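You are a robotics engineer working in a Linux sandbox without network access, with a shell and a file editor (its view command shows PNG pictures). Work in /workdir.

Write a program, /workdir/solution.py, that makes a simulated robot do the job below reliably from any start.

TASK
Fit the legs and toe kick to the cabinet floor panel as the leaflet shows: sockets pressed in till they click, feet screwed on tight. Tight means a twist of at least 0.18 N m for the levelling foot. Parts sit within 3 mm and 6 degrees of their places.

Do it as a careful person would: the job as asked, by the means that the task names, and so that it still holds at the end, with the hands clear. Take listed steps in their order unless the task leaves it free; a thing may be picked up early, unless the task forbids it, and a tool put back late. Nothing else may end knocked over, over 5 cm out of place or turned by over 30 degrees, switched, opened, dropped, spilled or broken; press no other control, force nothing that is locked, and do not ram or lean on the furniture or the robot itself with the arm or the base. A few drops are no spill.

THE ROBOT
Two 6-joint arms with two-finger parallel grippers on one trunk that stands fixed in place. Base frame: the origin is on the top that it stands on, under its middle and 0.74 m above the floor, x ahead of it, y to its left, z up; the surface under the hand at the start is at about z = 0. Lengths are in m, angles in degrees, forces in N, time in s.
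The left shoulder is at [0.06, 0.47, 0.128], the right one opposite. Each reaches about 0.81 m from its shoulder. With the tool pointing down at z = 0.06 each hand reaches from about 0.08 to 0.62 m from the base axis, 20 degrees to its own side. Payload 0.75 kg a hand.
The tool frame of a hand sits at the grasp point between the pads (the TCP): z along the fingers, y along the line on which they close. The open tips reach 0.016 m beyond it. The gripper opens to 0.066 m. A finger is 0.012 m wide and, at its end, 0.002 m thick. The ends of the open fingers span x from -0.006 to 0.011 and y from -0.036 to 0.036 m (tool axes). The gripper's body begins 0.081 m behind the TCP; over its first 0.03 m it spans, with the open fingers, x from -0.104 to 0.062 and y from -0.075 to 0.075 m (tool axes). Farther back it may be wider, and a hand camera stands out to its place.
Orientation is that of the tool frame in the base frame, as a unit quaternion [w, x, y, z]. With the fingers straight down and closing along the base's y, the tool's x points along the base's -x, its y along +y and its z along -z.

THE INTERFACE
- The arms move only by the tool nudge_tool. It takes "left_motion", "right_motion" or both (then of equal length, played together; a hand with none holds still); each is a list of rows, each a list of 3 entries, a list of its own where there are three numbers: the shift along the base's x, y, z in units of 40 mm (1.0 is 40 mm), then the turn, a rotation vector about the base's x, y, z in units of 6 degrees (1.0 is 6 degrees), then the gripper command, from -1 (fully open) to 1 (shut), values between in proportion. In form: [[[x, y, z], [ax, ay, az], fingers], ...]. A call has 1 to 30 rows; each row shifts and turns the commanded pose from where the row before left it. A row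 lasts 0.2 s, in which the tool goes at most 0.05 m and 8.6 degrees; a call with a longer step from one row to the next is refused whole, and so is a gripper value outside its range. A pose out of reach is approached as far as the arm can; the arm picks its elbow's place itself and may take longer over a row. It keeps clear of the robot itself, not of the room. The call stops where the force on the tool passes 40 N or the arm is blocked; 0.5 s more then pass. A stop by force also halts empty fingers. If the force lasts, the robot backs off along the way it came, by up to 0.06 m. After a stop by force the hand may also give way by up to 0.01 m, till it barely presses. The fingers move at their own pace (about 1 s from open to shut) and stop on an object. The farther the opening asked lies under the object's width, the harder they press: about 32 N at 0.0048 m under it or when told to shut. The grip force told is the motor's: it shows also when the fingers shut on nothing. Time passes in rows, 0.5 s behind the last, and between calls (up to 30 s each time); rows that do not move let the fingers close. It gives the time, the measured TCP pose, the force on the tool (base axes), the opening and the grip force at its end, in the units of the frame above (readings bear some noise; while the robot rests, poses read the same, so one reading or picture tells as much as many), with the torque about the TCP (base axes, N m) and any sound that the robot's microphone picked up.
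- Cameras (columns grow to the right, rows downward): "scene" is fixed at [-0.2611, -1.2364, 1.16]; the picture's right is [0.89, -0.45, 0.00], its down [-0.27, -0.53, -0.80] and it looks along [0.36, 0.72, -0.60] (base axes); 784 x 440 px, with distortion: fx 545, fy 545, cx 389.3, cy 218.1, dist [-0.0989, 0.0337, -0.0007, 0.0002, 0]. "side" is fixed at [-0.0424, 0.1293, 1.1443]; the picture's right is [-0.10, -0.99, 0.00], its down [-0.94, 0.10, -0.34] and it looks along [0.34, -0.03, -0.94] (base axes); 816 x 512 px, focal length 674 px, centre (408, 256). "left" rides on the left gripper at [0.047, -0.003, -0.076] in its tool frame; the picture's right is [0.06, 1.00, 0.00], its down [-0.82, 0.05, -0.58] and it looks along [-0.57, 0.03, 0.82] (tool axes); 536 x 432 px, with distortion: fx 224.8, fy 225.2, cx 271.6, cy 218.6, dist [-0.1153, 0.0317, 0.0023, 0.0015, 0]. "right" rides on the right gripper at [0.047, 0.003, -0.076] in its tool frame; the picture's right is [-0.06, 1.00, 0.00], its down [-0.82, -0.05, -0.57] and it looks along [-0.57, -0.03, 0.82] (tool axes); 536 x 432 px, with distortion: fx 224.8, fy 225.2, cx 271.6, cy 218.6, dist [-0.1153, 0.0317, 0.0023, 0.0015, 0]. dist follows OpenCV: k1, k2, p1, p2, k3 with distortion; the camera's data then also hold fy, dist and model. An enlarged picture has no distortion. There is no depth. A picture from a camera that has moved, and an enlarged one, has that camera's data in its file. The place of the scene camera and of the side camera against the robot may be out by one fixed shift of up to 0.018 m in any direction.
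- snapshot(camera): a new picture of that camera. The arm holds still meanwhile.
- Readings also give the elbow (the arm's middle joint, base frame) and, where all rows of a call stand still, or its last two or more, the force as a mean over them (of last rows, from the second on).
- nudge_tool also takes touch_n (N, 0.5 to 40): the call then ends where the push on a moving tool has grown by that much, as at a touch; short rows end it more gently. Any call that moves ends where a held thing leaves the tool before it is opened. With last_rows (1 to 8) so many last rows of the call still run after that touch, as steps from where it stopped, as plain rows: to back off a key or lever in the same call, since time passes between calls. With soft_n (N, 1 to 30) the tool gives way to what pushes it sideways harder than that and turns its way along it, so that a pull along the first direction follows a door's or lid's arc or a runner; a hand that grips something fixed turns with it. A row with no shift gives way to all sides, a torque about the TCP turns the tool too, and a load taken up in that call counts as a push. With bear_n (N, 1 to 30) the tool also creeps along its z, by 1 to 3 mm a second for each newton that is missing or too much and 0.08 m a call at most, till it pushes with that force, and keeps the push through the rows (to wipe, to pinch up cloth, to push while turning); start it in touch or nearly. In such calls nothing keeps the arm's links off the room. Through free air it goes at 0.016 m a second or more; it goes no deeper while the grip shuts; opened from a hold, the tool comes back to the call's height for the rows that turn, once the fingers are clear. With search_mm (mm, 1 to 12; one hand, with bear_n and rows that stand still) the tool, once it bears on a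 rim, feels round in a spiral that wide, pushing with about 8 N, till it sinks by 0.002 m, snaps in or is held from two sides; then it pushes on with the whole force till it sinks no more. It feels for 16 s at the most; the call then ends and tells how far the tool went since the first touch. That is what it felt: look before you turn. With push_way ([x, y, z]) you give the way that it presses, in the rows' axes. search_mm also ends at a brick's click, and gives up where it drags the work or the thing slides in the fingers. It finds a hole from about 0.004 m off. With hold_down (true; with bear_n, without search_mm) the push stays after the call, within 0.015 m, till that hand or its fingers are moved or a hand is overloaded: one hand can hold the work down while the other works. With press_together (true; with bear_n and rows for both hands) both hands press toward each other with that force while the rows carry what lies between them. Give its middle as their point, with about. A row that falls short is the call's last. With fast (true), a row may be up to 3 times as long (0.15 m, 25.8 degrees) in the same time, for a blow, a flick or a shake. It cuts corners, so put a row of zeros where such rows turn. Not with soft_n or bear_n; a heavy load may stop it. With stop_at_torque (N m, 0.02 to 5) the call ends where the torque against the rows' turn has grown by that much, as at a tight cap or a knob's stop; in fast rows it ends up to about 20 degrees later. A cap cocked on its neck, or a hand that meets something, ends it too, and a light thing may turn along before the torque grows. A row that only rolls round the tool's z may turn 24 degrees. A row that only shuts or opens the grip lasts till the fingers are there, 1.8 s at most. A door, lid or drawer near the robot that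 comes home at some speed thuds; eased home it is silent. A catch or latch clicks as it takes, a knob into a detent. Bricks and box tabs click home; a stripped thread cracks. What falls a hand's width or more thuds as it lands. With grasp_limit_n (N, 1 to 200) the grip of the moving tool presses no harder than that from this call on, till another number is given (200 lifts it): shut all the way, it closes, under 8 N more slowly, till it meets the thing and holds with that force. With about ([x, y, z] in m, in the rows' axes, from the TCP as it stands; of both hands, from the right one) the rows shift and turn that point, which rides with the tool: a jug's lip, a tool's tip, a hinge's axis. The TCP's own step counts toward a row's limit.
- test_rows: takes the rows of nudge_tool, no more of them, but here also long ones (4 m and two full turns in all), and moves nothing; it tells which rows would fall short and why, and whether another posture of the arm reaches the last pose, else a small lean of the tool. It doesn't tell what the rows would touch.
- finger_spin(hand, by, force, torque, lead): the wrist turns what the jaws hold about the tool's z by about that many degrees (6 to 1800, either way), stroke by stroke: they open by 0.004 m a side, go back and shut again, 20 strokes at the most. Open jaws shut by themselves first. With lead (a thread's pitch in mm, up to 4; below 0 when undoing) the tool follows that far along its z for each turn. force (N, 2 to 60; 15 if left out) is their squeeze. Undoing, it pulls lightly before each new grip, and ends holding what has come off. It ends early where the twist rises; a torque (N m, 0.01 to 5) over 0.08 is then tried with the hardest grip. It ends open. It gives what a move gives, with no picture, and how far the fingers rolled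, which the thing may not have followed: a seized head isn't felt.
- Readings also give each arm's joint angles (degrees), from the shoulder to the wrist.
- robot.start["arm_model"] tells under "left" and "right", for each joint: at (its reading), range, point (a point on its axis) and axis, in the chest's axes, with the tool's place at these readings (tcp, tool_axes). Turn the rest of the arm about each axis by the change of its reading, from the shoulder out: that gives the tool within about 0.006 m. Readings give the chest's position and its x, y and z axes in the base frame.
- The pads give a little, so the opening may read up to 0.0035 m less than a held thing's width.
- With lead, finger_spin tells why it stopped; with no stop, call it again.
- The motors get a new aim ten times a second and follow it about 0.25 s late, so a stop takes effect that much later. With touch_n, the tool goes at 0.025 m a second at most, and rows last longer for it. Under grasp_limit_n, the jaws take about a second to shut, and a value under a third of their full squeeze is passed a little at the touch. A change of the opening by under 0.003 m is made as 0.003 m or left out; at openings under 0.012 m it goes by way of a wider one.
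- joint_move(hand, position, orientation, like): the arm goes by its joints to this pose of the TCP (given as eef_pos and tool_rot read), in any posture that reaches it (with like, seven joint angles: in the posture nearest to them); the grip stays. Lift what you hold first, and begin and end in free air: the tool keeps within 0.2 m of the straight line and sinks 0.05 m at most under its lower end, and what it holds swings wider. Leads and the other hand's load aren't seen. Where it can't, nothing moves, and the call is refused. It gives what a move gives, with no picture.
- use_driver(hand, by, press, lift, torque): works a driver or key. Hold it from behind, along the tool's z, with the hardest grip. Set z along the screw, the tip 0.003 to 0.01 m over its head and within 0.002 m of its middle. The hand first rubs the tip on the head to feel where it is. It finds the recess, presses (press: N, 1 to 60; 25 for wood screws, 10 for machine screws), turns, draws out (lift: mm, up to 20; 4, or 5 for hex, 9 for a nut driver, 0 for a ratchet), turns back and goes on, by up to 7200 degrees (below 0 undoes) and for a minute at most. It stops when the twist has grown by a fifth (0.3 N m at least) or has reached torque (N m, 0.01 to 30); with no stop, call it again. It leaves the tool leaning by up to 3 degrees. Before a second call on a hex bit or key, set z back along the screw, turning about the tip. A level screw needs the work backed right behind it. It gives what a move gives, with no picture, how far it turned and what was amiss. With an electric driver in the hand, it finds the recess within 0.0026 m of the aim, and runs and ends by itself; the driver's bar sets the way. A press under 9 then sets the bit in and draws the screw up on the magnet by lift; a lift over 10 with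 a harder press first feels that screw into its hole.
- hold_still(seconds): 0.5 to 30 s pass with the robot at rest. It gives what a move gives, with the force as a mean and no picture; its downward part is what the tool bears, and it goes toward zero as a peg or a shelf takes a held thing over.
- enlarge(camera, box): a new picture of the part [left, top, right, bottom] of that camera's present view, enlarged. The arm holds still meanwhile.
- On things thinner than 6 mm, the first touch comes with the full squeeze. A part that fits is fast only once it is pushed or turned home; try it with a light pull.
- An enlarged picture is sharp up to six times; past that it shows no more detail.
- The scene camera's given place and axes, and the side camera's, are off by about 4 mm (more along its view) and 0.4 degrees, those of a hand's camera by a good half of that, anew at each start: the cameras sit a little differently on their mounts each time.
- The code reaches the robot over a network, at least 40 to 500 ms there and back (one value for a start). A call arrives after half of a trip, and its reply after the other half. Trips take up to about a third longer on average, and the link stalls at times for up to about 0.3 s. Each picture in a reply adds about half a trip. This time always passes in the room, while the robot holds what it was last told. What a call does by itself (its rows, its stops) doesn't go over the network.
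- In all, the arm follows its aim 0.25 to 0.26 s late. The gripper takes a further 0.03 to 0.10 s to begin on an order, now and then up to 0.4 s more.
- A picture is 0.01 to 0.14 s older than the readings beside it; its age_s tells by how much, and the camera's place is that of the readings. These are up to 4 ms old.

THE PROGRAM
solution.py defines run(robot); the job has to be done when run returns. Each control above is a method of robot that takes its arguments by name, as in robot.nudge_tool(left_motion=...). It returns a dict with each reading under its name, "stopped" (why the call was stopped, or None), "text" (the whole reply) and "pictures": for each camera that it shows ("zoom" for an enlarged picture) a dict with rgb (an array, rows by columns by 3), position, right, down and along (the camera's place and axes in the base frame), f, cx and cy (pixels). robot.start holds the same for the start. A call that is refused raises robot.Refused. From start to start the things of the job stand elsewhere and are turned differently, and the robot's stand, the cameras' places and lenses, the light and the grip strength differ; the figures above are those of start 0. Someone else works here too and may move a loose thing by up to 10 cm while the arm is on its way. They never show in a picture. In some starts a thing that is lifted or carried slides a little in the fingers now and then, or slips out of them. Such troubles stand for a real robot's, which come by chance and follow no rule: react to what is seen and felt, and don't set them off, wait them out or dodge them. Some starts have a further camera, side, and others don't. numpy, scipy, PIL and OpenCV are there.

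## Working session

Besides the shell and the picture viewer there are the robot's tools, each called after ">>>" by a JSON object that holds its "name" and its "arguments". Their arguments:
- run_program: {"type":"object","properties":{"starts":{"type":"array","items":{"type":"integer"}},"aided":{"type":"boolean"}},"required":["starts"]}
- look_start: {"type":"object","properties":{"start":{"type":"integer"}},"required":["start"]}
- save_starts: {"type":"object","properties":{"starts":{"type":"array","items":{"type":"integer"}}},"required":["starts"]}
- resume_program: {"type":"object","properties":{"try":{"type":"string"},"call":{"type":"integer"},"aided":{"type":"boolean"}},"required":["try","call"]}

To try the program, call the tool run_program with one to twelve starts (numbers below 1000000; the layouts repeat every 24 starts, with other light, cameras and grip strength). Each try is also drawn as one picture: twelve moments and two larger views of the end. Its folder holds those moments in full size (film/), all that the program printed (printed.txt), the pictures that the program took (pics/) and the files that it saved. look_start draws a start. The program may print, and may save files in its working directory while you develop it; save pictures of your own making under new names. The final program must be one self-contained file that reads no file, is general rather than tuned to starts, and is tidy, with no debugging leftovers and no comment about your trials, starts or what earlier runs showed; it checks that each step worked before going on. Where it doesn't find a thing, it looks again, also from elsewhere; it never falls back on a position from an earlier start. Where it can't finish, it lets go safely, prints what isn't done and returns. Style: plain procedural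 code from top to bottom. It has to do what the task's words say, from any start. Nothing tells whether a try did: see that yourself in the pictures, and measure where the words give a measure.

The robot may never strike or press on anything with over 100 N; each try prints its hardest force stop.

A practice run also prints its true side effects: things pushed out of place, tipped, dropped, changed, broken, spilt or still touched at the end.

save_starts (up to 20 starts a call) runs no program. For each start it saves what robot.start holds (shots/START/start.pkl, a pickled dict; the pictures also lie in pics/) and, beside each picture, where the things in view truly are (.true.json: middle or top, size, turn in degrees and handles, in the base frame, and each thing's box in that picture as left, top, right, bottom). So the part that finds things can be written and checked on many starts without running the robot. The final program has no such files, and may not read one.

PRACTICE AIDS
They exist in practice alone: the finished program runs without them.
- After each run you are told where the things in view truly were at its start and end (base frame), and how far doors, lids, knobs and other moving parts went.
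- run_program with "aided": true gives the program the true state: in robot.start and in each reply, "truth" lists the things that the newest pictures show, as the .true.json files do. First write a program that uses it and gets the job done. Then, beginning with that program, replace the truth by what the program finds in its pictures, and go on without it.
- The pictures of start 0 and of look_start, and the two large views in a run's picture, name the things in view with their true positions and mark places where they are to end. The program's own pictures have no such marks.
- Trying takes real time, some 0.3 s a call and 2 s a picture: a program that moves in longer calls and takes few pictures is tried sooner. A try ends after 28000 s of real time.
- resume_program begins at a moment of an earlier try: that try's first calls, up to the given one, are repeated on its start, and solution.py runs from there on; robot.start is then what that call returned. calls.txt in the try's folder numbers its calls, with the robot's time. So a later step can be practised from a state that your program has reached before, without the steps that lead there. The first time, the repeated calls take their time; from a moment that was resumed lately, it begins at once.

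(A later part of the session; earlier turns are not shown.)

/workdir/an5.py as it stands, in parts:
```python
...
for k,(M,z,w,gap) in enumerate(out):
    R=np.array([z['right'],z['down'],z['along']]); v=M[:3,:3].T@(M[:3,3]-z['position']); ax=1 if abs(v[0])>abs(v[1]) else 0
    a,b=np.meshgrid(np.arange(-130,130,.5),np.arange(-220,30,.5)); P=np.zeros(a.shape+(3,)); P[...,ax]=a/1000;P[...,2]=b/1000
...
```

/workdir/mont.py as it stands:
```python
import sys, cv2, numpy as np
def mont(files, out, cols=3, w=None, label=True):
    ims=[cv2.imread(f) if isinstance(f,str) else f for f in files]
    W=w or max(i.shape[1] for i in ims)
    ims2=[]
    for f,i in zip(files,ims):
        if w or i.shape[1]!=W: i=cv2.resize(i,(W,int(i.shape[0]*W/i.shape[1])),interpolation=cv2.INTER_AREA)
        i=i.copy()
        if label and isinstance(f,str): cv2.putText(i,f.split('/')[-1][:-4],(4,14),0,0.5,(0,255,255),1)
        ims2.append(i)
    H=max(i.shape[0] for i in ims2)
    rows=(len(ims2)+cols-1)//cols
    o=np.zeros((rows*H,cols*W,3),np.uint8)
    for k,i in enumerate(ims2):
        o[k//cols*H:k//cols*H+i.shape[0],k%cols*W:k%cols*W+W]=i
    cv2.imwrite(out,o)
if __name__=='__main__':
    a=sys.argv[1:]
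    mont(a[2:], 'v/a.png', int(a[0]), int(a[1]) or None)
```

View /workdir/v/a.png

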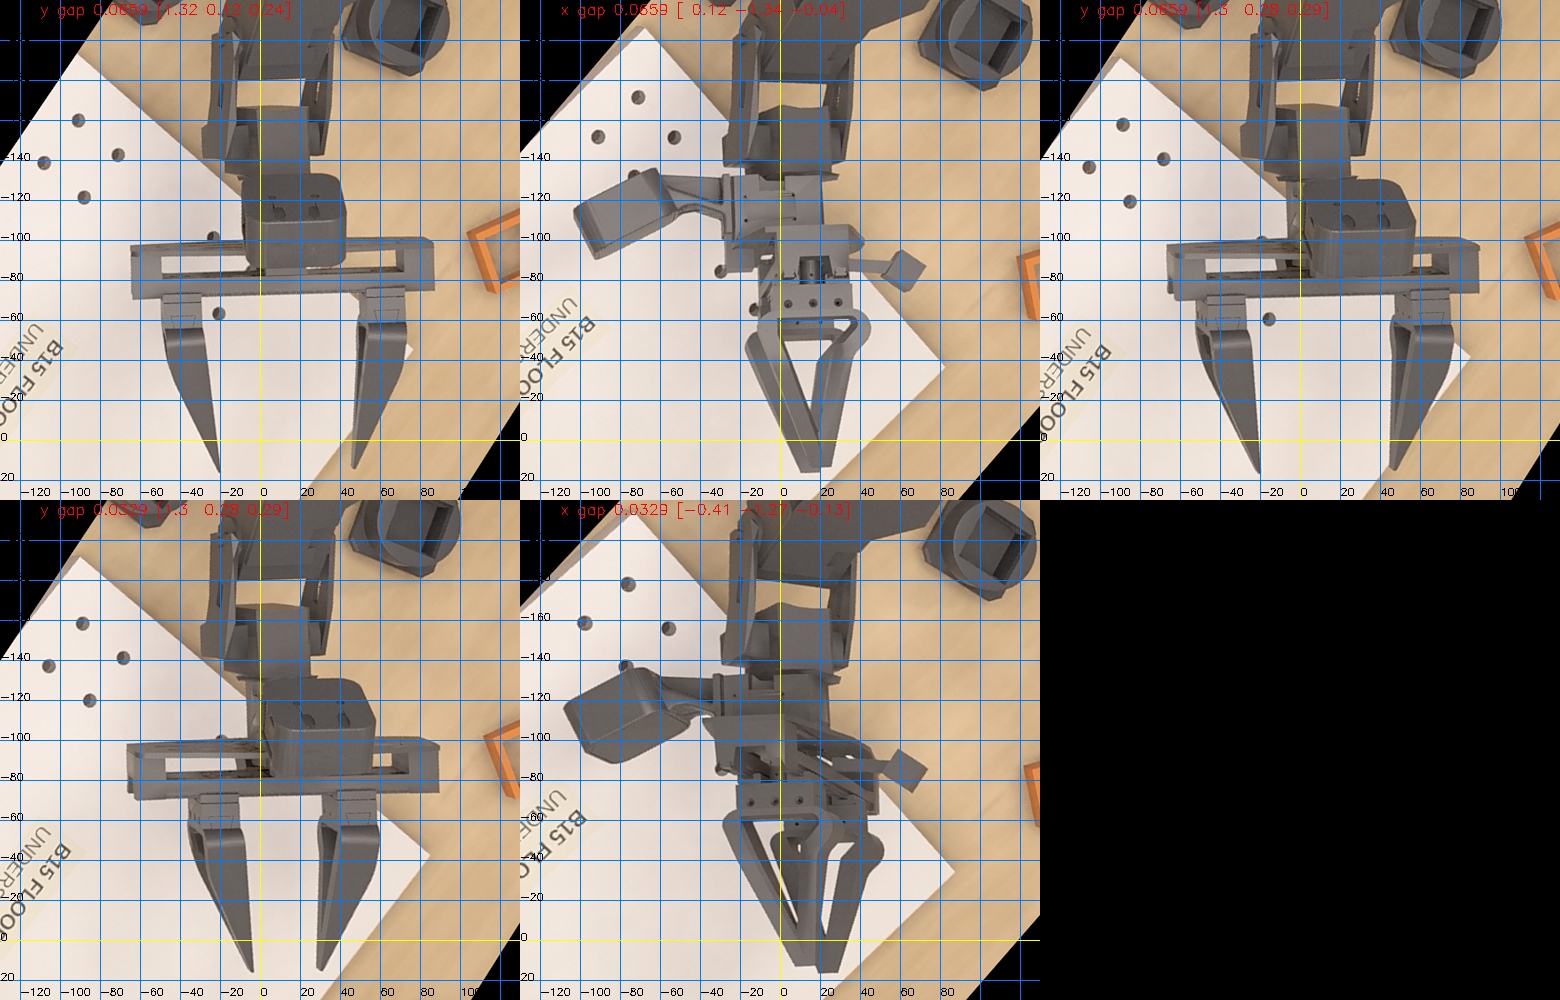

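```bash
mkdir -p /workdir/src; cd /workdir; cat > src/10_geometry.py <<'E'


# ---------------------------------------------------------------- poses (4 x 4 matrices, metres)

def rotation(vector):
    return cv2.Rodrigues(np.asarray(vector, float))[0]


def pose(position=(0, 0, 0), yaw=0.0, matrix=None):
    result = np.eye(4)
    result[:3, :3] = rotation([0, 0, yaw]) if matrix is None else matrix
    result[:3, 3] = position
    return result


def apply(frame, points):
    return np.asarray(points, float) @ frame[:3, :3].T + frame[:3, 3]


def difference(to, start):
    """Shift and rotation vector, in base axes, that lead from one pose to another."""
    turn = Rotation.from_matrix(to[:3, :3] @ start[:3, :3].T).as_rotvec()
    return np.r_[to[:3, 3] - start[:3, 3], turn]


def displaced(frame, step):
    return pose(frame[:3, 3] + step[:3], matrix=rotation(step[3:]) @ frame[:3, :3])


def raised(frame, height):
    return pose([0, 0, height]) @ frame


def turned(frame, vector, about):
    """The pose rotated by a rotation vector about a point of the base frame."""
    matrix = rotation(vector)
    return pose(about - matrix @ about, matrix=matrix) @ frame


def yaw_of(frame):
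    return np.arctan2(frame[1, 0] - frame[0, 1], frame[0, 0] + frame[1, 1])


def tilt_of(frame):
    return np.arccos(min(1.0, abs(frame[2, 2])))


def levelled(frame, height=None):
    x, y, z = frame[:3, 3]
    return pose([x, y, z if height is None else height], yaw_of(frame))


def wrapped(angle, period=2 * np.pi):
    return (angle + period / 2) % period - period / 2


def spacing(one, other):
    return norm(one[:2, 3] - other[:2, 3])
E
cat > src/20_shapes.py <<'E'


# ---------------------------------------------------------------- shapes (given in millimetres)

def rectangle(width, depth, chamfer=0.0, centre=(0, 0)):
    x, y, c = width / 2, depth / 2, chamfer
    corners = [(x, -y), (x, y), (-x, y), (-x, -y)]
    if chamfer:
        corners = [(x, c - y), (x, y - c), (x - c, y), (c - x, y),
                   (-x, y - c), (-x, c - y), (c - x, -y), (x - c, -y)]
    return np.array(corners, float) + centre


def circle(diameter, centre=(0, 0), sides=40):
    angles = np.arange(sides) * 2 * np.pi / sides
    return diameter / 2 * np.c_[np.cos(angles), np.sin(angles)] + centre


def at_height(outline, z):
    return np.c_[outline, np.full(len(outline), z)] * MM


def solid(outline, bottom, top, rims=(True, True), sides=True):
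    """An upright convex prism: its corners, its faces and the edges worth looking for.

    An edge is (start, end, normals of its two faces, whether it shows between two visible faces).
    """
    low, high = at_height(outline, bottom), at_height(outline, top)
    along = np.roll(low, -1, axis=0) - low
    normals = np.cross(along, UP) / norm(along, axis=1)[:, None]
    faces = np.r_[np.c_[normals, np.sum(normals * low, axis=1)], [[*UP, top * MM], [*-UP, -bottom * MM]]]
    edges = []
    for i in range(len(low)):
        if rims[0]:
            edges.append((low[i], low[i] + along[i], normals[i], -UP, True))
        if rims[1]:
            edges.append((high[i], high[i] + along[i], normals[i], UP, True))
        if sides:
            edges.append((low[i], high[i], normals[i - 1], normals[i], len(low) == 4))
    return {"corners": np.r_[low, high], "faces": faces, "edges": edges}


def marking(outline, z):
    """The edges of an opening in a face that looks up."""
    points = at_height(outline, z)
    return [(a, b, UP, UP, True) for a, b in zip(points, np.roll(points, -1, axis=0))]


def shape(solids, markings=(), step=2.0):
    """Solids and sample points along their edges, about one step apart."""
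    samples = []
    for a, b, one, other, sharp in [e for s in solids for e in s["edges"]] + list(markings):
        count = max(1, round(norm(b - a) / (step * MM) + 0.01))
        for share in (np.arange(count) + 0.5) / count:
            samples.append(np.r_[a + share * (b - a), (b - a) / norm(b - a), one, other, sharp])
    return {"solids": solids, "samples": np.array(samples)}
E
cat > src/40_fit.py <<'E'


# ---------------------------------------------------------------- fitting shapes to pictures

def make_view(picture, camera):
    """An undistorted picture with the camera's pose and the image's gradients."""
    tone = cv2.GaussianBlur(np.sqrt(picture["rgb"].astype(np.float32) / 255), (0, 0), 0.8)
    slopes = [cv2.Sobel(tone, cv2.CV_32F, *axis, scale=1 / 8) for axis in ((1, 0), (0, 1))]
    return {"rgb": picture["rgb"], "slopes": slopes, "camera": camera, "f": picture["f"],
            "centre": np.array([picture["cx"], picture["cy"]]), "blockers": []}


def project(view, points):
    """Pixels and depths of points of the base frame."""
    local = (points - view["camera"][:3, 3]) @ view["camera"][:3, :3]
    depth = np.maximum(local[..., 2], 1e-3)
    return local[..., :2] / depth[..., None] * view["f"] + view["centre"], depth


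def on_plane(view, pixels, z):
    """The points at height z that these pixels show."""
    pixels = np.atleast_2d(pixels)
    rays = np.c_[(pixels - view["centre"]) / view["f"], np.ones(len(pixels))] @ view["camera"][:3, :3].T
    eye = view["camera"][:3, 3]
    return eye + rays * ((z - eye[2]) / np.minimum(rays[:, 2], -1e-3))[:, None]


def inside_picture(view, pixels, border=2):
    height, width = view["rgb"].shape[:2]
    return np.all((pixels >= border) & (pixels <= [width - 1 - border, height - 1 - border]), axis=-1)


def hidden(points, eye, solids, frame, margin):
    """Which points the solids, placed at frame and grown by margin, hide from the eye."""
    points, eye = apply(inv(frame), points), apply(inv(frame), eye)
    result = np.zeros(len(points), bool)
    for body in solids:
        normals = body["faces"][:, :3]
        rate = (points - eye) @ normals.T
        share = (body["faces"][:, 3] + margin - normals @ eye) / np.where(rate == 0, 1e-12, rate)
        enter = np.where(rate < 0, share, 0).max(axis=1)
        result |= enter < np.minimum(np.where(rate >= 0, share, 1).min(axis=1), 1)
    return result


def visible_edges(view, model, frame, blockers=()):
    """The model's edge samples that the view shows: points and directions in the model's frame."""
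    samples, eye = model["samples"], view["camera"][:3, 3]
    towards = apply(inv(frame), eye) - samples[:, :3]
    one, other = (np.sum(samples[:, k:k + 3] * towards, axis=1) > 0 for k in (6, 9))
    samples = samples[(one != other) | (one & (samples[:, 12] > 0))]
    samples = samples[inside_picture(view, project(view, apply(frame, samples[:, :3]))[0])]
    for solids, place, margin in [(model["solids"], frame, -0.2 * MM), *view["blockers"], *blockers]:
        samples = samples[~hidden(apply(frame, samples[:, :3]), eye, solids, place, margin)]
    return samples[:, :6]


def edge_offsets(view, samples, frame, reach):
    """For each sample, the likeliest edge across it within reach (m).

    Gives the offsets (pixels), their trust (0 to 1) and how they change with the pose.
    """
    points = apply(frame, samples[:, :3])
    pixels, depth = project(view, points)
    along = project(view, points + samples[:, 3:] @ frame[:3, :3].T * 1e-4)[0] - pixels
    normals = along[:, ::-1] * [1, -1] / np.maximum(norm(along, axis=1), 1e-9)[:, None]
    width = np.clip(reach * view["f"] / depth, 1.5, 40)[:, None]
    steps = np.arange(-np.ceil(width.max()) - 1, np.ceil(width.max()) + 1.1, 0.5)
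    grid = (pixels[:, None] + steps[None, :, None] * normals[:, None]).astype(np.float32)
    gx, gy = (cv2.remap(slope, grid, None, cv2.INTER_LINEAR) for slope in view["slopes"])
    nx, ny = normals[:, 0, None, None], normals[:, 1, None, None]
    across, beside = norm(gx * nx + gy * ny, axis=2), norm(gx * ny - gy * nx, axis=2)
    middle = across[:, 1:-1]
    peak = (middle > across[:, :-2]) & (middle >= across[:, 2:]) & (np.abs(steps[1:-1]) <= width)
    strength = np.maximum(middle - 1.5 * beside[:, 1:-1], 0) ** 2
    trust = peak * strength / (strength + FAINT_EDGE ** 2)
    best = np.argmax(trust * (1 - 0.6 * (steps[1:-1] / width) ** 2).clip(0), axis=1)
    rows = np.arange(len(samples))
    before, at, after = (across[rows, best + k] for k in range(3))
    offsets = steps[best + 1] + 0.25 * (before - after) / np.minimum(before - 2 * at + after, -1e-9)
    slant = np.sum(normals * (pixels - view["centre"]), axis=1) / view["f"]
    pull = np.c_[normals, -slant] @ view["camera"][:3, :3].T * (view["f"] / depth)[:, None]
    trust = trust[rows, best]
    return np.where(trust > 0, offsets, 0), trust, np.c_[pull, np.cross(points - frame[:3, 3], pull)], width[:, 0]


def fit(views, model, guess, spread, reach, blockers=()):
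    """Refine a pose by the edges in the views.

    spread: how far the guess may be out in x, y, z (m) and about them (rad); reach: how far to
    look for edges at first (m). Gives the pose, the share of its edges that were found and the
    pose's covariance.
    """
    frame, prior = guess, np.diag(1 / np.square(spread))
    share, information = 0.0, prior
    for round_, span in enumerate(np.geomspace(reach, 0.4 * MM, 9)):
        if round_ % 3 == 0:
            shown = [(view, visible_edges(view, model, frame, blockers)) for view in views]
            shown = [(view, samples) for view, samples in shown if len(samples) > 8]
        if not shown:
            return guess, 0.0, inv(prior)
        offsets, trust, slopes, width = (np.concatenate(column) for column in zip(
            *[edge_offsets(view, samples, frame, span) for view, samples in shown]))
        step, noise = np.zeros(6), np.maximum(width / 2.5, 0.5)
        for _ in range(4):
            weights = trust / (1 + ((offsets - slopes @ step) / noise) ** 2) ** 2 / (3 * noise) ** 2
            information = prior + slopes.T @ (slopes * weights[:, None])
            step = np.linalg.solve(information, slopes.T @ (weights * offsets) + prior @ difference(guess, frame))
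        frame = displaced(frame, step)
        share = np.mean(trust * (np.abs(offsets - slopes @ step) < 0.7 * width))
    return frame, share, inv(information)
E
cat > src/00_head.py <<'E'
import cv2
import numpy as np
from numpy.linalg import inv, norm
from scipy.spatial.transform import Rotation

MM = 0.001
DEG = np.pi / 180
UP = np.array([0.0, 0.0, 1.0])
FAINT_EDGE = 0.008
E
cat > dims.py <<'E'
import pickle,sys
for f in ('00_head','10_geometry','20_shapes','40_fit'): exec(open(f'src/{f}.py').read())
from mont import mont
np.set_printoptions(suppress=True,linewidth=200,precision=2)
def socket(w,c,z0,z1,d,h,p): return shape([solid(rectangle(w,w,c),z0,z1),solid(circle(d),z1,h,(False,True))],marking(rectangle(p,p),h))
def leg(w,c,h,d,H): return shape([solid(rectangle(w,w,c),0,h),solid(circle(d),h,H,(False,True))])
def clip(w,i,h,tw,th,L,py,pd,ph):
    return shape([solid(rectangle(w,w),0,h),solid(rectangle(tw,L-w/2,0,(0,(L+w/2)/2)),0,th),solid(circle(pd,(0,py),16),th,ph,(False,False))],marking(rectangle(i,i),h))
def foot(d,z0,h,hd): return shape([solid(circle(d),z0,h),solid(circle(hd),0,z0,(True,False))])
def board(L,t,h,ex,ey,ed,ei,z0,z1,pw,p0,p1):
    S=[solid(rectangle(L,t),0,h)];M=[]
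    for s in(-1,1): S+=[solid(circle(ed,(s*ex,ey),24),z0,z1),solid(rectangle(pw,1.5,0,(s*ex,-t/2-.75)),p0,p1)]; M+=marking(circle(ei,(s*ex,ey),16),z1)
    return shape(S,M)
K={'socket':(socket,[56,6,9,15,52,35,34.5]),'leg':(leg,[30,2.5,70,25,88]),'clip':(clip,[40,31.6,14,14,6,45,37,8,24]),'foot':(foot,[52.5,26,36,34]),'board':(board,[340,16,92,125,-19,18,9,39,53,40,36,56])}
def camT(z): return pose(z['position'],matrix=Rotation.from_matrix(np.array([z['right'],z['down'],z['along']]).T).as_matrix())
def overlay(v,m,T,sc=1):
    im=(255*(v['rgb'][:,:,::-1]/255.)**.6).astype(np.uint8); im=cv2.resize(im,None,fx=sc,fy=sc,interpolation=cv2.INTER_CUBIC)
    for u in project(v,apply(T,visible_edges(v,m,T)[:,:3]))[0]: cv2.circle(im,tuple(np.round(((u+.5)*sc-.5)*8).astype(int)),8,(0,255,0),-1,cv2.LINE_AA,3)
    return im
if __name__=='__main__':
  A=[]
  for s in (4,7,15): A+=pickle.load(open(f'runs/005_start{s}/z.pkl','rb'))
  for nm in sys.argv[1:]:
    F,x=K[nm]; x=np.array(x,float); m=F(*x); V=[]
    for cam,t,z in A:
        if not t['name'].endswith(nm): continue
        v=make_view(z,camT(z)); T=pose([*t['centre'][:2],t['foot_top_z'][0]],t['yaw']*DEG)
        if nm=='clip': T=T@pose([0,-.0125,0])
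        if nm=='board': T=T@pose([0,.01,0])
        best=(0,)
        G=norm(v['slopes'][0],axis=2)+norm(v['slopes'][1],axis=2); G=cv2.GaussianBlur(np.minimum(G,.03),(0,0),1.5)
        u=np.round(project(v,apply(T,visible_edges(v,m,T)[:,:3]))[0]).astype(int); G=np.pad(G,90)
        S=sum(G[b:b+181,a:a+181] for a,b in u); dy,dx=np.unravel_index(S.argmax(),S.shape)
        v['centre']=v['centre']+[dx-90,dy-90]
        T2,sh,_=fit([v],m,T,[.002,.002,.0001,.002,.002,.02],.002)
        V.append([v,T2,sh])
    print(nm,np.array([w[2] for w in V])); V=sorted(V,key=lambda w:-w[2])[:8]
    for it,sp in enumerate((2,1.5,1,1,.7,.5,.5)):
        m=F(*x); dm=[]
        for k in range(len(x)):
            for e in (.01,-.01):
                y=x.copy(); y[k]+=e; s2=F(*y)['samples']
                if len(s2)==len(m['samples']): break
            dm.append((s2[:,:3]-m['samples'][:,:3])/e)
        dm=np.array(dm); rows=[];rhs=[]
        for i,(v,T,_) in enumerate(V):
            s=visible_edges(v,m,T); idx=[np.argmin(norm(m['samples'][:,:6]-r,axis=1)) for r in s]
            o,tr,J,w=edge_offsets(v,s,T,sp*MM); W=np.sqrt(tr/(1+(o/w*2.5)**2)**2)
            B=np.zeros((len(s),len(x)+6*len(V))); B[:,:len(x)]=np.einsum('knj,nj->nk',dm[:,idx]@T[:3,:3].T,J[:,:3]); B[:,len(x)+6*i:len(x)+6*i+6]=J
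            rows.append(B*W[:,None]); rhs.append(o*W)
        P=np.diag(1/np.r_[np.full(len(x),1.),np.tile([.002,.002,.0001,.001,.001,.02],len(V))])
        d=np.linalg.lstsq(np.vstack(rows+[P]),np.r_[np.concatenate(rhs),np.zeros(len(P))],rcond=None)[0]; x+=d[:len(x)]
        for i,w in enumerate(V): w[1]=displaced(w[1],d[len(x)+6*i:len(x)+6*i+6])
    print(nm,x); L=[]
    for v,T,_ in V[:4]:
        im=overlay(v,F(*x),T); h,w=im.shape[:2]; c=0.5*h-0.4*h*(nm!='board')-0.5*h*(nm=='board'); c=int(c); L.append(cv2.resize(im[c:h-c,(w-h)//2+c:(w+h)//2-c],(400,400)))
    mont(L,f'v/{nm}.png',4)
  cv2.imwrite('v/a.png',np.vstack([cv2.imread(f'v/{n}.png') for n in sys.argv[1:]]))
E
python3 dims.py socket leg clip foot board
```

```text
socket [0.48 0.52 0.23 0.44 0.58 0.55 0.48 0.13 0.37 0.37 0.52 0.52]
socket [55.43  5.94  9.53 14.51 51.91 35.47 33.36]
leg [0.35 0.38 0.41 0.35 0.37 0.32 0.36 0.29 0.13 0.46 0.46 0.31]
leg [29.56  2.87 69.36 25.37 87.87]
clip [0.67 0.62 0.49 0.52 0.59 0.52 0.51 0.28 0.6  0.41 0.22 0.54]
clip [39.36 30.6  13.66 13.81  6.59 44.65 37.81  7.63 24.  ]
foot [0.76 0.73 0.67 0.09 0.48 0.75 0.16 0.74 0.67 0.73 0.68 0.68]
foot [52.53 24.96 34.87 35.19]
board [0.58 0.3  0.62 0.39 0.61 0.36 0.57 0.62 0.75 0.65 0.59 0.18]
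board [339.92  15.85  91.66 125.32 -19.32  17.33   9.52  37.92  53.09  40.4   35.19  54.52]
```

View /workdir/v/a.png

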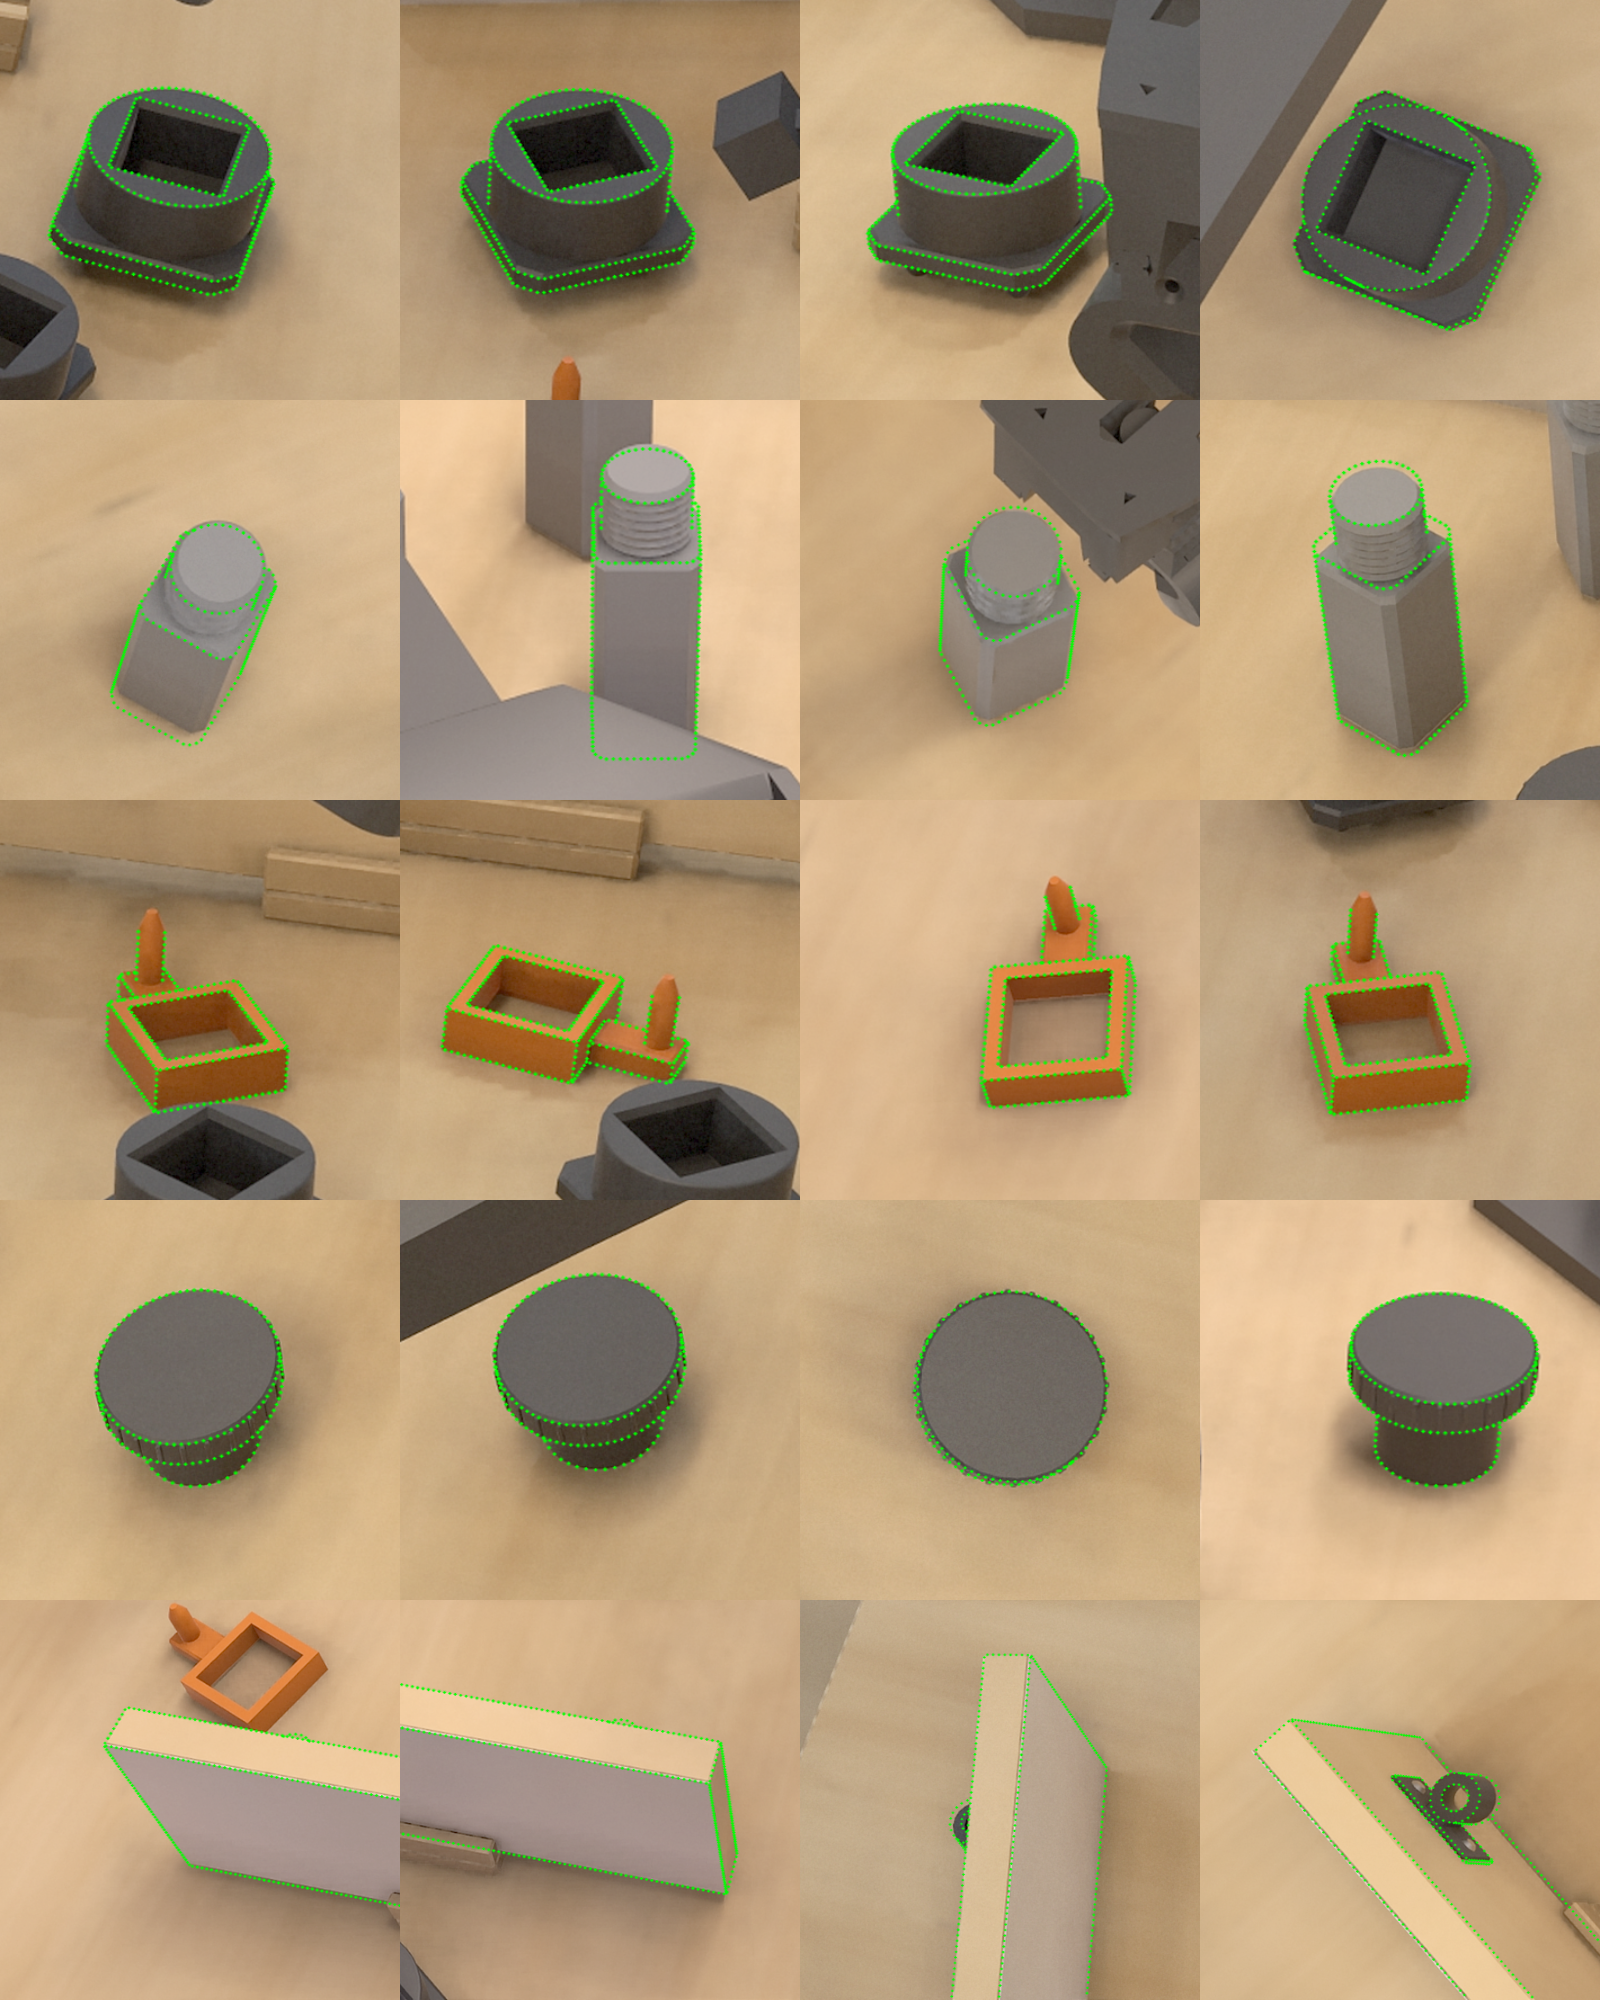

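```bash
cd /workdir && ls && ls src && cat src/00_head.py src/10_geometry.py src/20_shapes.py src/40_fit.py
```

```text
an1.pkl
an1.py
an2.py
an3.py
an4.py
an5.py
dims.py
kin0.py
kin1.py
mont.py
pics
plot.py
runs
shots
solution.py
src
start0
truth.py
v
00_head.py
10_geometry.py
20_shapes.py
40_fit.py
import cv2
import numpy as np
from numpy.linalg import inv, norm
from scipy.spatial.transform import Rotation

MM = 0.001
DEG = np.pi / 180
UP = np.array([0.0, 0.0, 1.0])
FAINT_EDGE = 0.008


# ---------------------------------------------------------------- poses (4 x 4 matrices, metres)

def rotation(vector):
    return cv2.Rodrigues(np.asarray(vector, float))[0]


def pose(position=(0, 0, 0), yaw=0.0, matrix=None):
    result = np.eye(4)
    result[:3, :3] = rotation([0, 0, yaw]) if matrix is None else matrix
    result[:3, 3] = position
    return result


def apply(frame, points):
    return np.asarray(points, float) @ frame[:3, :3].T + frame[:3, 3]


def difference(to, start):
    """Shift and rotation vector, in base axes, that lead from one pose to another."""
    turn = Rotation.from_matrix(to[:3, :3] @ start[:3, :3].T).as_rotvec()
    return np.r_[to[:3, 3] - start[:3, 3], turn]


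def displaced(frame, step):
    return pose(frame[:3, 3] + step[:3], matrix=rotation(step[3:]) @ frame[:3, :3])


def raised(frame, height):
    return pose([0, 0, height]) @ frame


def turned(frame, vector, about):
    """The pose rotated by a rotation vector about a point of the base frame."""
    matrix = rotation(vector)
    return pose(about - matrix @ about, matrix=matrix) @ frame


def yaw_of(frame):
    return np.arctan2(frame[1, 0] - frame[0, 1], frame[0, 0] + frame[1, 1])


def tilt_of(frame):
    return np.arccos(min(1.0, abs(frame[2, 2])))


def levelled(frame, height=None):
    x, y, z = frame[:3, 3]
    return pose([x, y, z if height is None else height], yaw_of(frame))


def wrapped(angle, period=2 * np.pi):
    return (angle + period / 2) % period - period / 2


def spacing(one, other):
    return norm(one[:2, 3] - other[:2, 3])


# ---------------------------------------------------------------- shapes (given in millimetres)

def rectangle(width, depth, chamfer=0.0, centre=(0, 0)):
    x, y, c = width / 2, depth / 2, chamfer
    corners = [(x, -y), (x, y), (-x, y), (-x, -y)]
    if chamfer:
        corners = [(x, c - y), (x, y - c), (x - c, y), (c - x, y),
                   (-x, y - c), (-x, c - y), (c - x, -y), (x - c, -y)]
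    return np.array(corners, float) + centre


def circle(diameter, centre=(0, 0), sides=40):
    angles = np.arange(sides) * 2 * np.pi / sides
    return diameter / 2 * np.c_[np.cos(angles), np.sin(angles)] + centre


def at_height(outline, z):
    return np.c_[outline, np.full(len(outline), z)] * MM


def solid(outline, bottom, top, rims=(True, True), sides=True):
    """An upright convex prism: its corners, its faces and the edges worth looking for.

    An edge is (start, end, normals of its two faces, whether it shows between two visible faces).
    """
    low, high = at_height(outline, bottom), at_height(outline, top)
    along = np.roll(low, -1, axis=0) - low
    normals = np.cross(along, UP) / norm(along, axis=1)[:, None]
    faces = np.r_[np.c_[normals, np.sum(normals * low, axis=1)], [[*UP, top * MM], [*-UP, -bottom * MM]]]
    edges = []
    for i in range(len(low)):
        if rims[0]:
            edges.append((low[i], low[i] + along[i], normals[i], -UP, True))
        if rims[1]:
            edges.append((high[i], high[i] + along[i], normals[i], UP, True))
        if sides:
            edges.append((low[i], high[i], normals[i - 1], normals[i], len(low) == 4))
    return {"corners": np.r_[low, high], "faces": faces, "edges": edges}


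def marking(outline, z):
    """The edges of an opening in a face that looks up."""
    points = at_height(outline, z)
    return [(a, b, UP, UP, True) for a, b in zip(points, np.roll(points, -1, axis=0))]


def shape(solids, markings=(), step=2.0):
    """Solids and sample points along their edges, about one step apart."""
    samples = []
    for a, b, one, other, sharp in [e for s in solids for e in s["edges"]] + list(markings):
        count = max(1, round(norm(b - a) / (step * MM) + 0.01))
        for share in (np.arange(count) + 0.5) / count:
            samples.append(np.r_[a + share * (b - a), (b - a) / norm(b - a), one, other, sharp])
    return {"solids": solids, "samples": np.array(samples)}


# ---------------------------------------------------------------- fitting shapes to pictures

def make_view(picture, camera):
    """An undistorted picture with the camera's pose and the image's gradients."""
    tone = cv2.GaussianBlur(np.sqrt(picture["rgb"].astype(np.float32) / 255), (0, 0), 0.8)
    slopes = [cv2.Sobel(tone, cv2.CV_32F, *axis, scale=1 / 8) for axis in ((1, 0), (0, 1))]
    return {"rgb": picture["rgb"], "slopes": slopes, "camera": camera, "f": picture["f"],
            "centre": np.array([picture["cx"], picture["cy"]]), "blockers": []}


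def project(view, points):
    """Pixels and depths of points of the base frame."""
    local = (points - view["camera"][:3, 3]) @ view["camera"][:3, :3]
    depth = np.maximum(local[..., 2], 1e-3)
    return local[..., :2] / depth[..., None] * view["f"] + view["centre"], depth


def on_plane(view, pixels, z):
    """The points at height z that these pixels show."""
    pixels = np.atleast_2d(pixels)
    rays = np.c_[(pixels - view["centre"]) / view["f"], np.ones(len(pixels))] @ view["camera"][:3, :3].T
    eye = view["camera"][:3, 3]
    return eye + rays * ((z - eye[2]) / np.minimum(rays[:, 2], -1e-3))[:, None]


def inside_picture(view, pixels, border=2):
    height, width = view["rgb"].shape[:2]
    return np.all((pixels >= border) & (pixels <= [width - 1 - border, height - 1 - border]), axis=-1)


def hidden(points, eye, solids, frame, margin):
    """Which points the solids, placed at frame and grown by margin, hide from the eye."""
    points, eye = apply(inv(frame), points), apply(inv(frame), eye)
    result = np.zeros(len(points), bool)
    for body in solids:
        normals = body["faces"][:, :3]
        rate = (points - eye) @ normals.T
        share = (body["faces"][:, 3] + margin - normals @ eye) / np.where(rate == 0, 1e-12, rate)
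        enter = np.where(rate < 0, share, 0).max(axis=1)
        result |= enter < np.minimum(np.where(rate >= 0, share, 1).min(axis=1), 1)
    return result


def visible_edges(view, model, frame, blockers=()):
    """The model's edge samples that the view shows: points and directions in the model's frame."""
    samples, eye = model["samples"], view["camera"][:3, 3]
    towards = apply(inv(frame), eye) - samples[:, :3]
    one, other = (np.sum(samples[:, k:k + 3] * towards, axis=1) > 0 for k in (6, 9))
    samples = samples[(one != other) | (one & (samples[:, 12] > 0))]
    samples = samples[inside_picture(view, project(view, apply(frame, samples[:, :3]))[0])]
    for solids, place, margin in [(model["solids"], frame, -0.2 * MM), *view["blockers"], *blockers]:
        samples = samples[~hidden(apply(frame, samples[:, :3]), eye, solids, place, margin)]
    return samples[:, :6]


def edge_offsets(view, samples, frame, reach):
    """For each sample, the likeliest edge across it within reach (m).

    Gives the offsets (pixels), their trust (0 to 1) and how they change with the pose.
    """
    points = apply(frame, samples[:, :3])
    pixels, depth = project(view, points)
    along = project(view, points + samples[:, 3:] @ frame[:3, :3].T * 1e-4)[0] - pixels
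    normals = along[:, ::-1] * [1, -1] / np.maximum(norm(along, axis=1), 1e-9)[:, None]
    width = np.clip(reach * view["f"] / depth, 1.5, 40)[:, None]
    steps = np.arange(-np.ceil(width.max()) - 1, np.ceil(width.max()) + 1.1, 0.5)
    grid = (pixels[:, None] + steps[None, :, None] * normals[:, None]).astype(np.float32)
    gx, gy = (cv2.remap(slope, grid, None, cv2.INTER_LINEAR) for slope in view["slopes"])
    nx, ny = normals[:, 0, None, None], normals[:, 1, None, None]
    across, beside = norm(gx * nx + gy * ny, axis=2), norm(gx * ny - gy * nx, axis=2)
    middle = across[:, 1:-1]
    peak = (middle > across[:, :-2]) & (middle >= across[:, 2:]) & (np.abs(steps[1:-1]) <= width)
    strength = np.maximum(middle - 1.5 * beside[:, 1:-1], 0) ** 2
    trust = peak * strength / (strength + FAINT_EDGE ** 2)
    best = np.argmax(trust * (1 - 0.6 * (steps[1:-1] / width) ** 2).clip(0), axis=1)
    rows = np.arange(len(samples))
    before, at, after = (across[rows, best + k] for k in range(3))
    offsets = steps[best + 1] + 0.25 * (before - after) / np.minimum(before - 2 * at + after, -1e-9)
    slant = np.sum(normals * (pixels - view["centre"]), axis=1) / view["f"]
    pull = np.c_[normals, -slant] @ view["camera"][:3, :3].T * (view["f"] / depth)[:, None]
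    trust = trust[rows, best]
    return np.where(trust > 0, offsets, 0), trust, np.c_[pull, np.cross(points - frame[:3, 3], pull)], width[:, 0]


def fit(views, model, guess, spread, reach, blockers=()):
    """Refine a pose by the edges in the views.

    spread: how far the guess may be out in x, y, z (m) and about them (rad); reach: how far to
    look for edges at first (m). Gives the pose, the share of its edges that were found and the
    pose's covariance.
    """
    frame, prior = guess, np.diag(1 / np.square(spread))
    share, information = 0.0, prior
    for round_, span in enumerate(np.geomspace(reach, 0.4 * MM, 9)):
        if round_ % 3 == 0:
            shown = [(view, visible_edges(view, model, frame, blockers)) for view in views]
            shown = [(view, samples) for view, samples in shown if len(samples) > 8]
        if not shown:
            return guess, 0.0, inv(prior)
        offsets, trust, slopes, width = (np.concatenate(column) for column in zip(
            *[edge_offsets(view, samples, frame, span) for view, samples in shown]))
        step, noise = np.zeros(6), np.maximum(width / 2.5, 0.5)
        for _ in range(4):
            weights = trust / (1 + ((offsets - slopes @ step) / noise) ** 2) ** 2 / (3 * noise) ** 2
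            information = prior + slopes.T @ (slopes * weights[:, None])
            step = np.linalg.solve(information, slopes.T @ (weights * offsets) + prior @ difference(guess, frame))
        frame = displaced(frame, step)
        share = np.mean(trust * (np.abs(offsets - slopes @ step) < 0.7 * width))
    return frame, share, inv(information)
```

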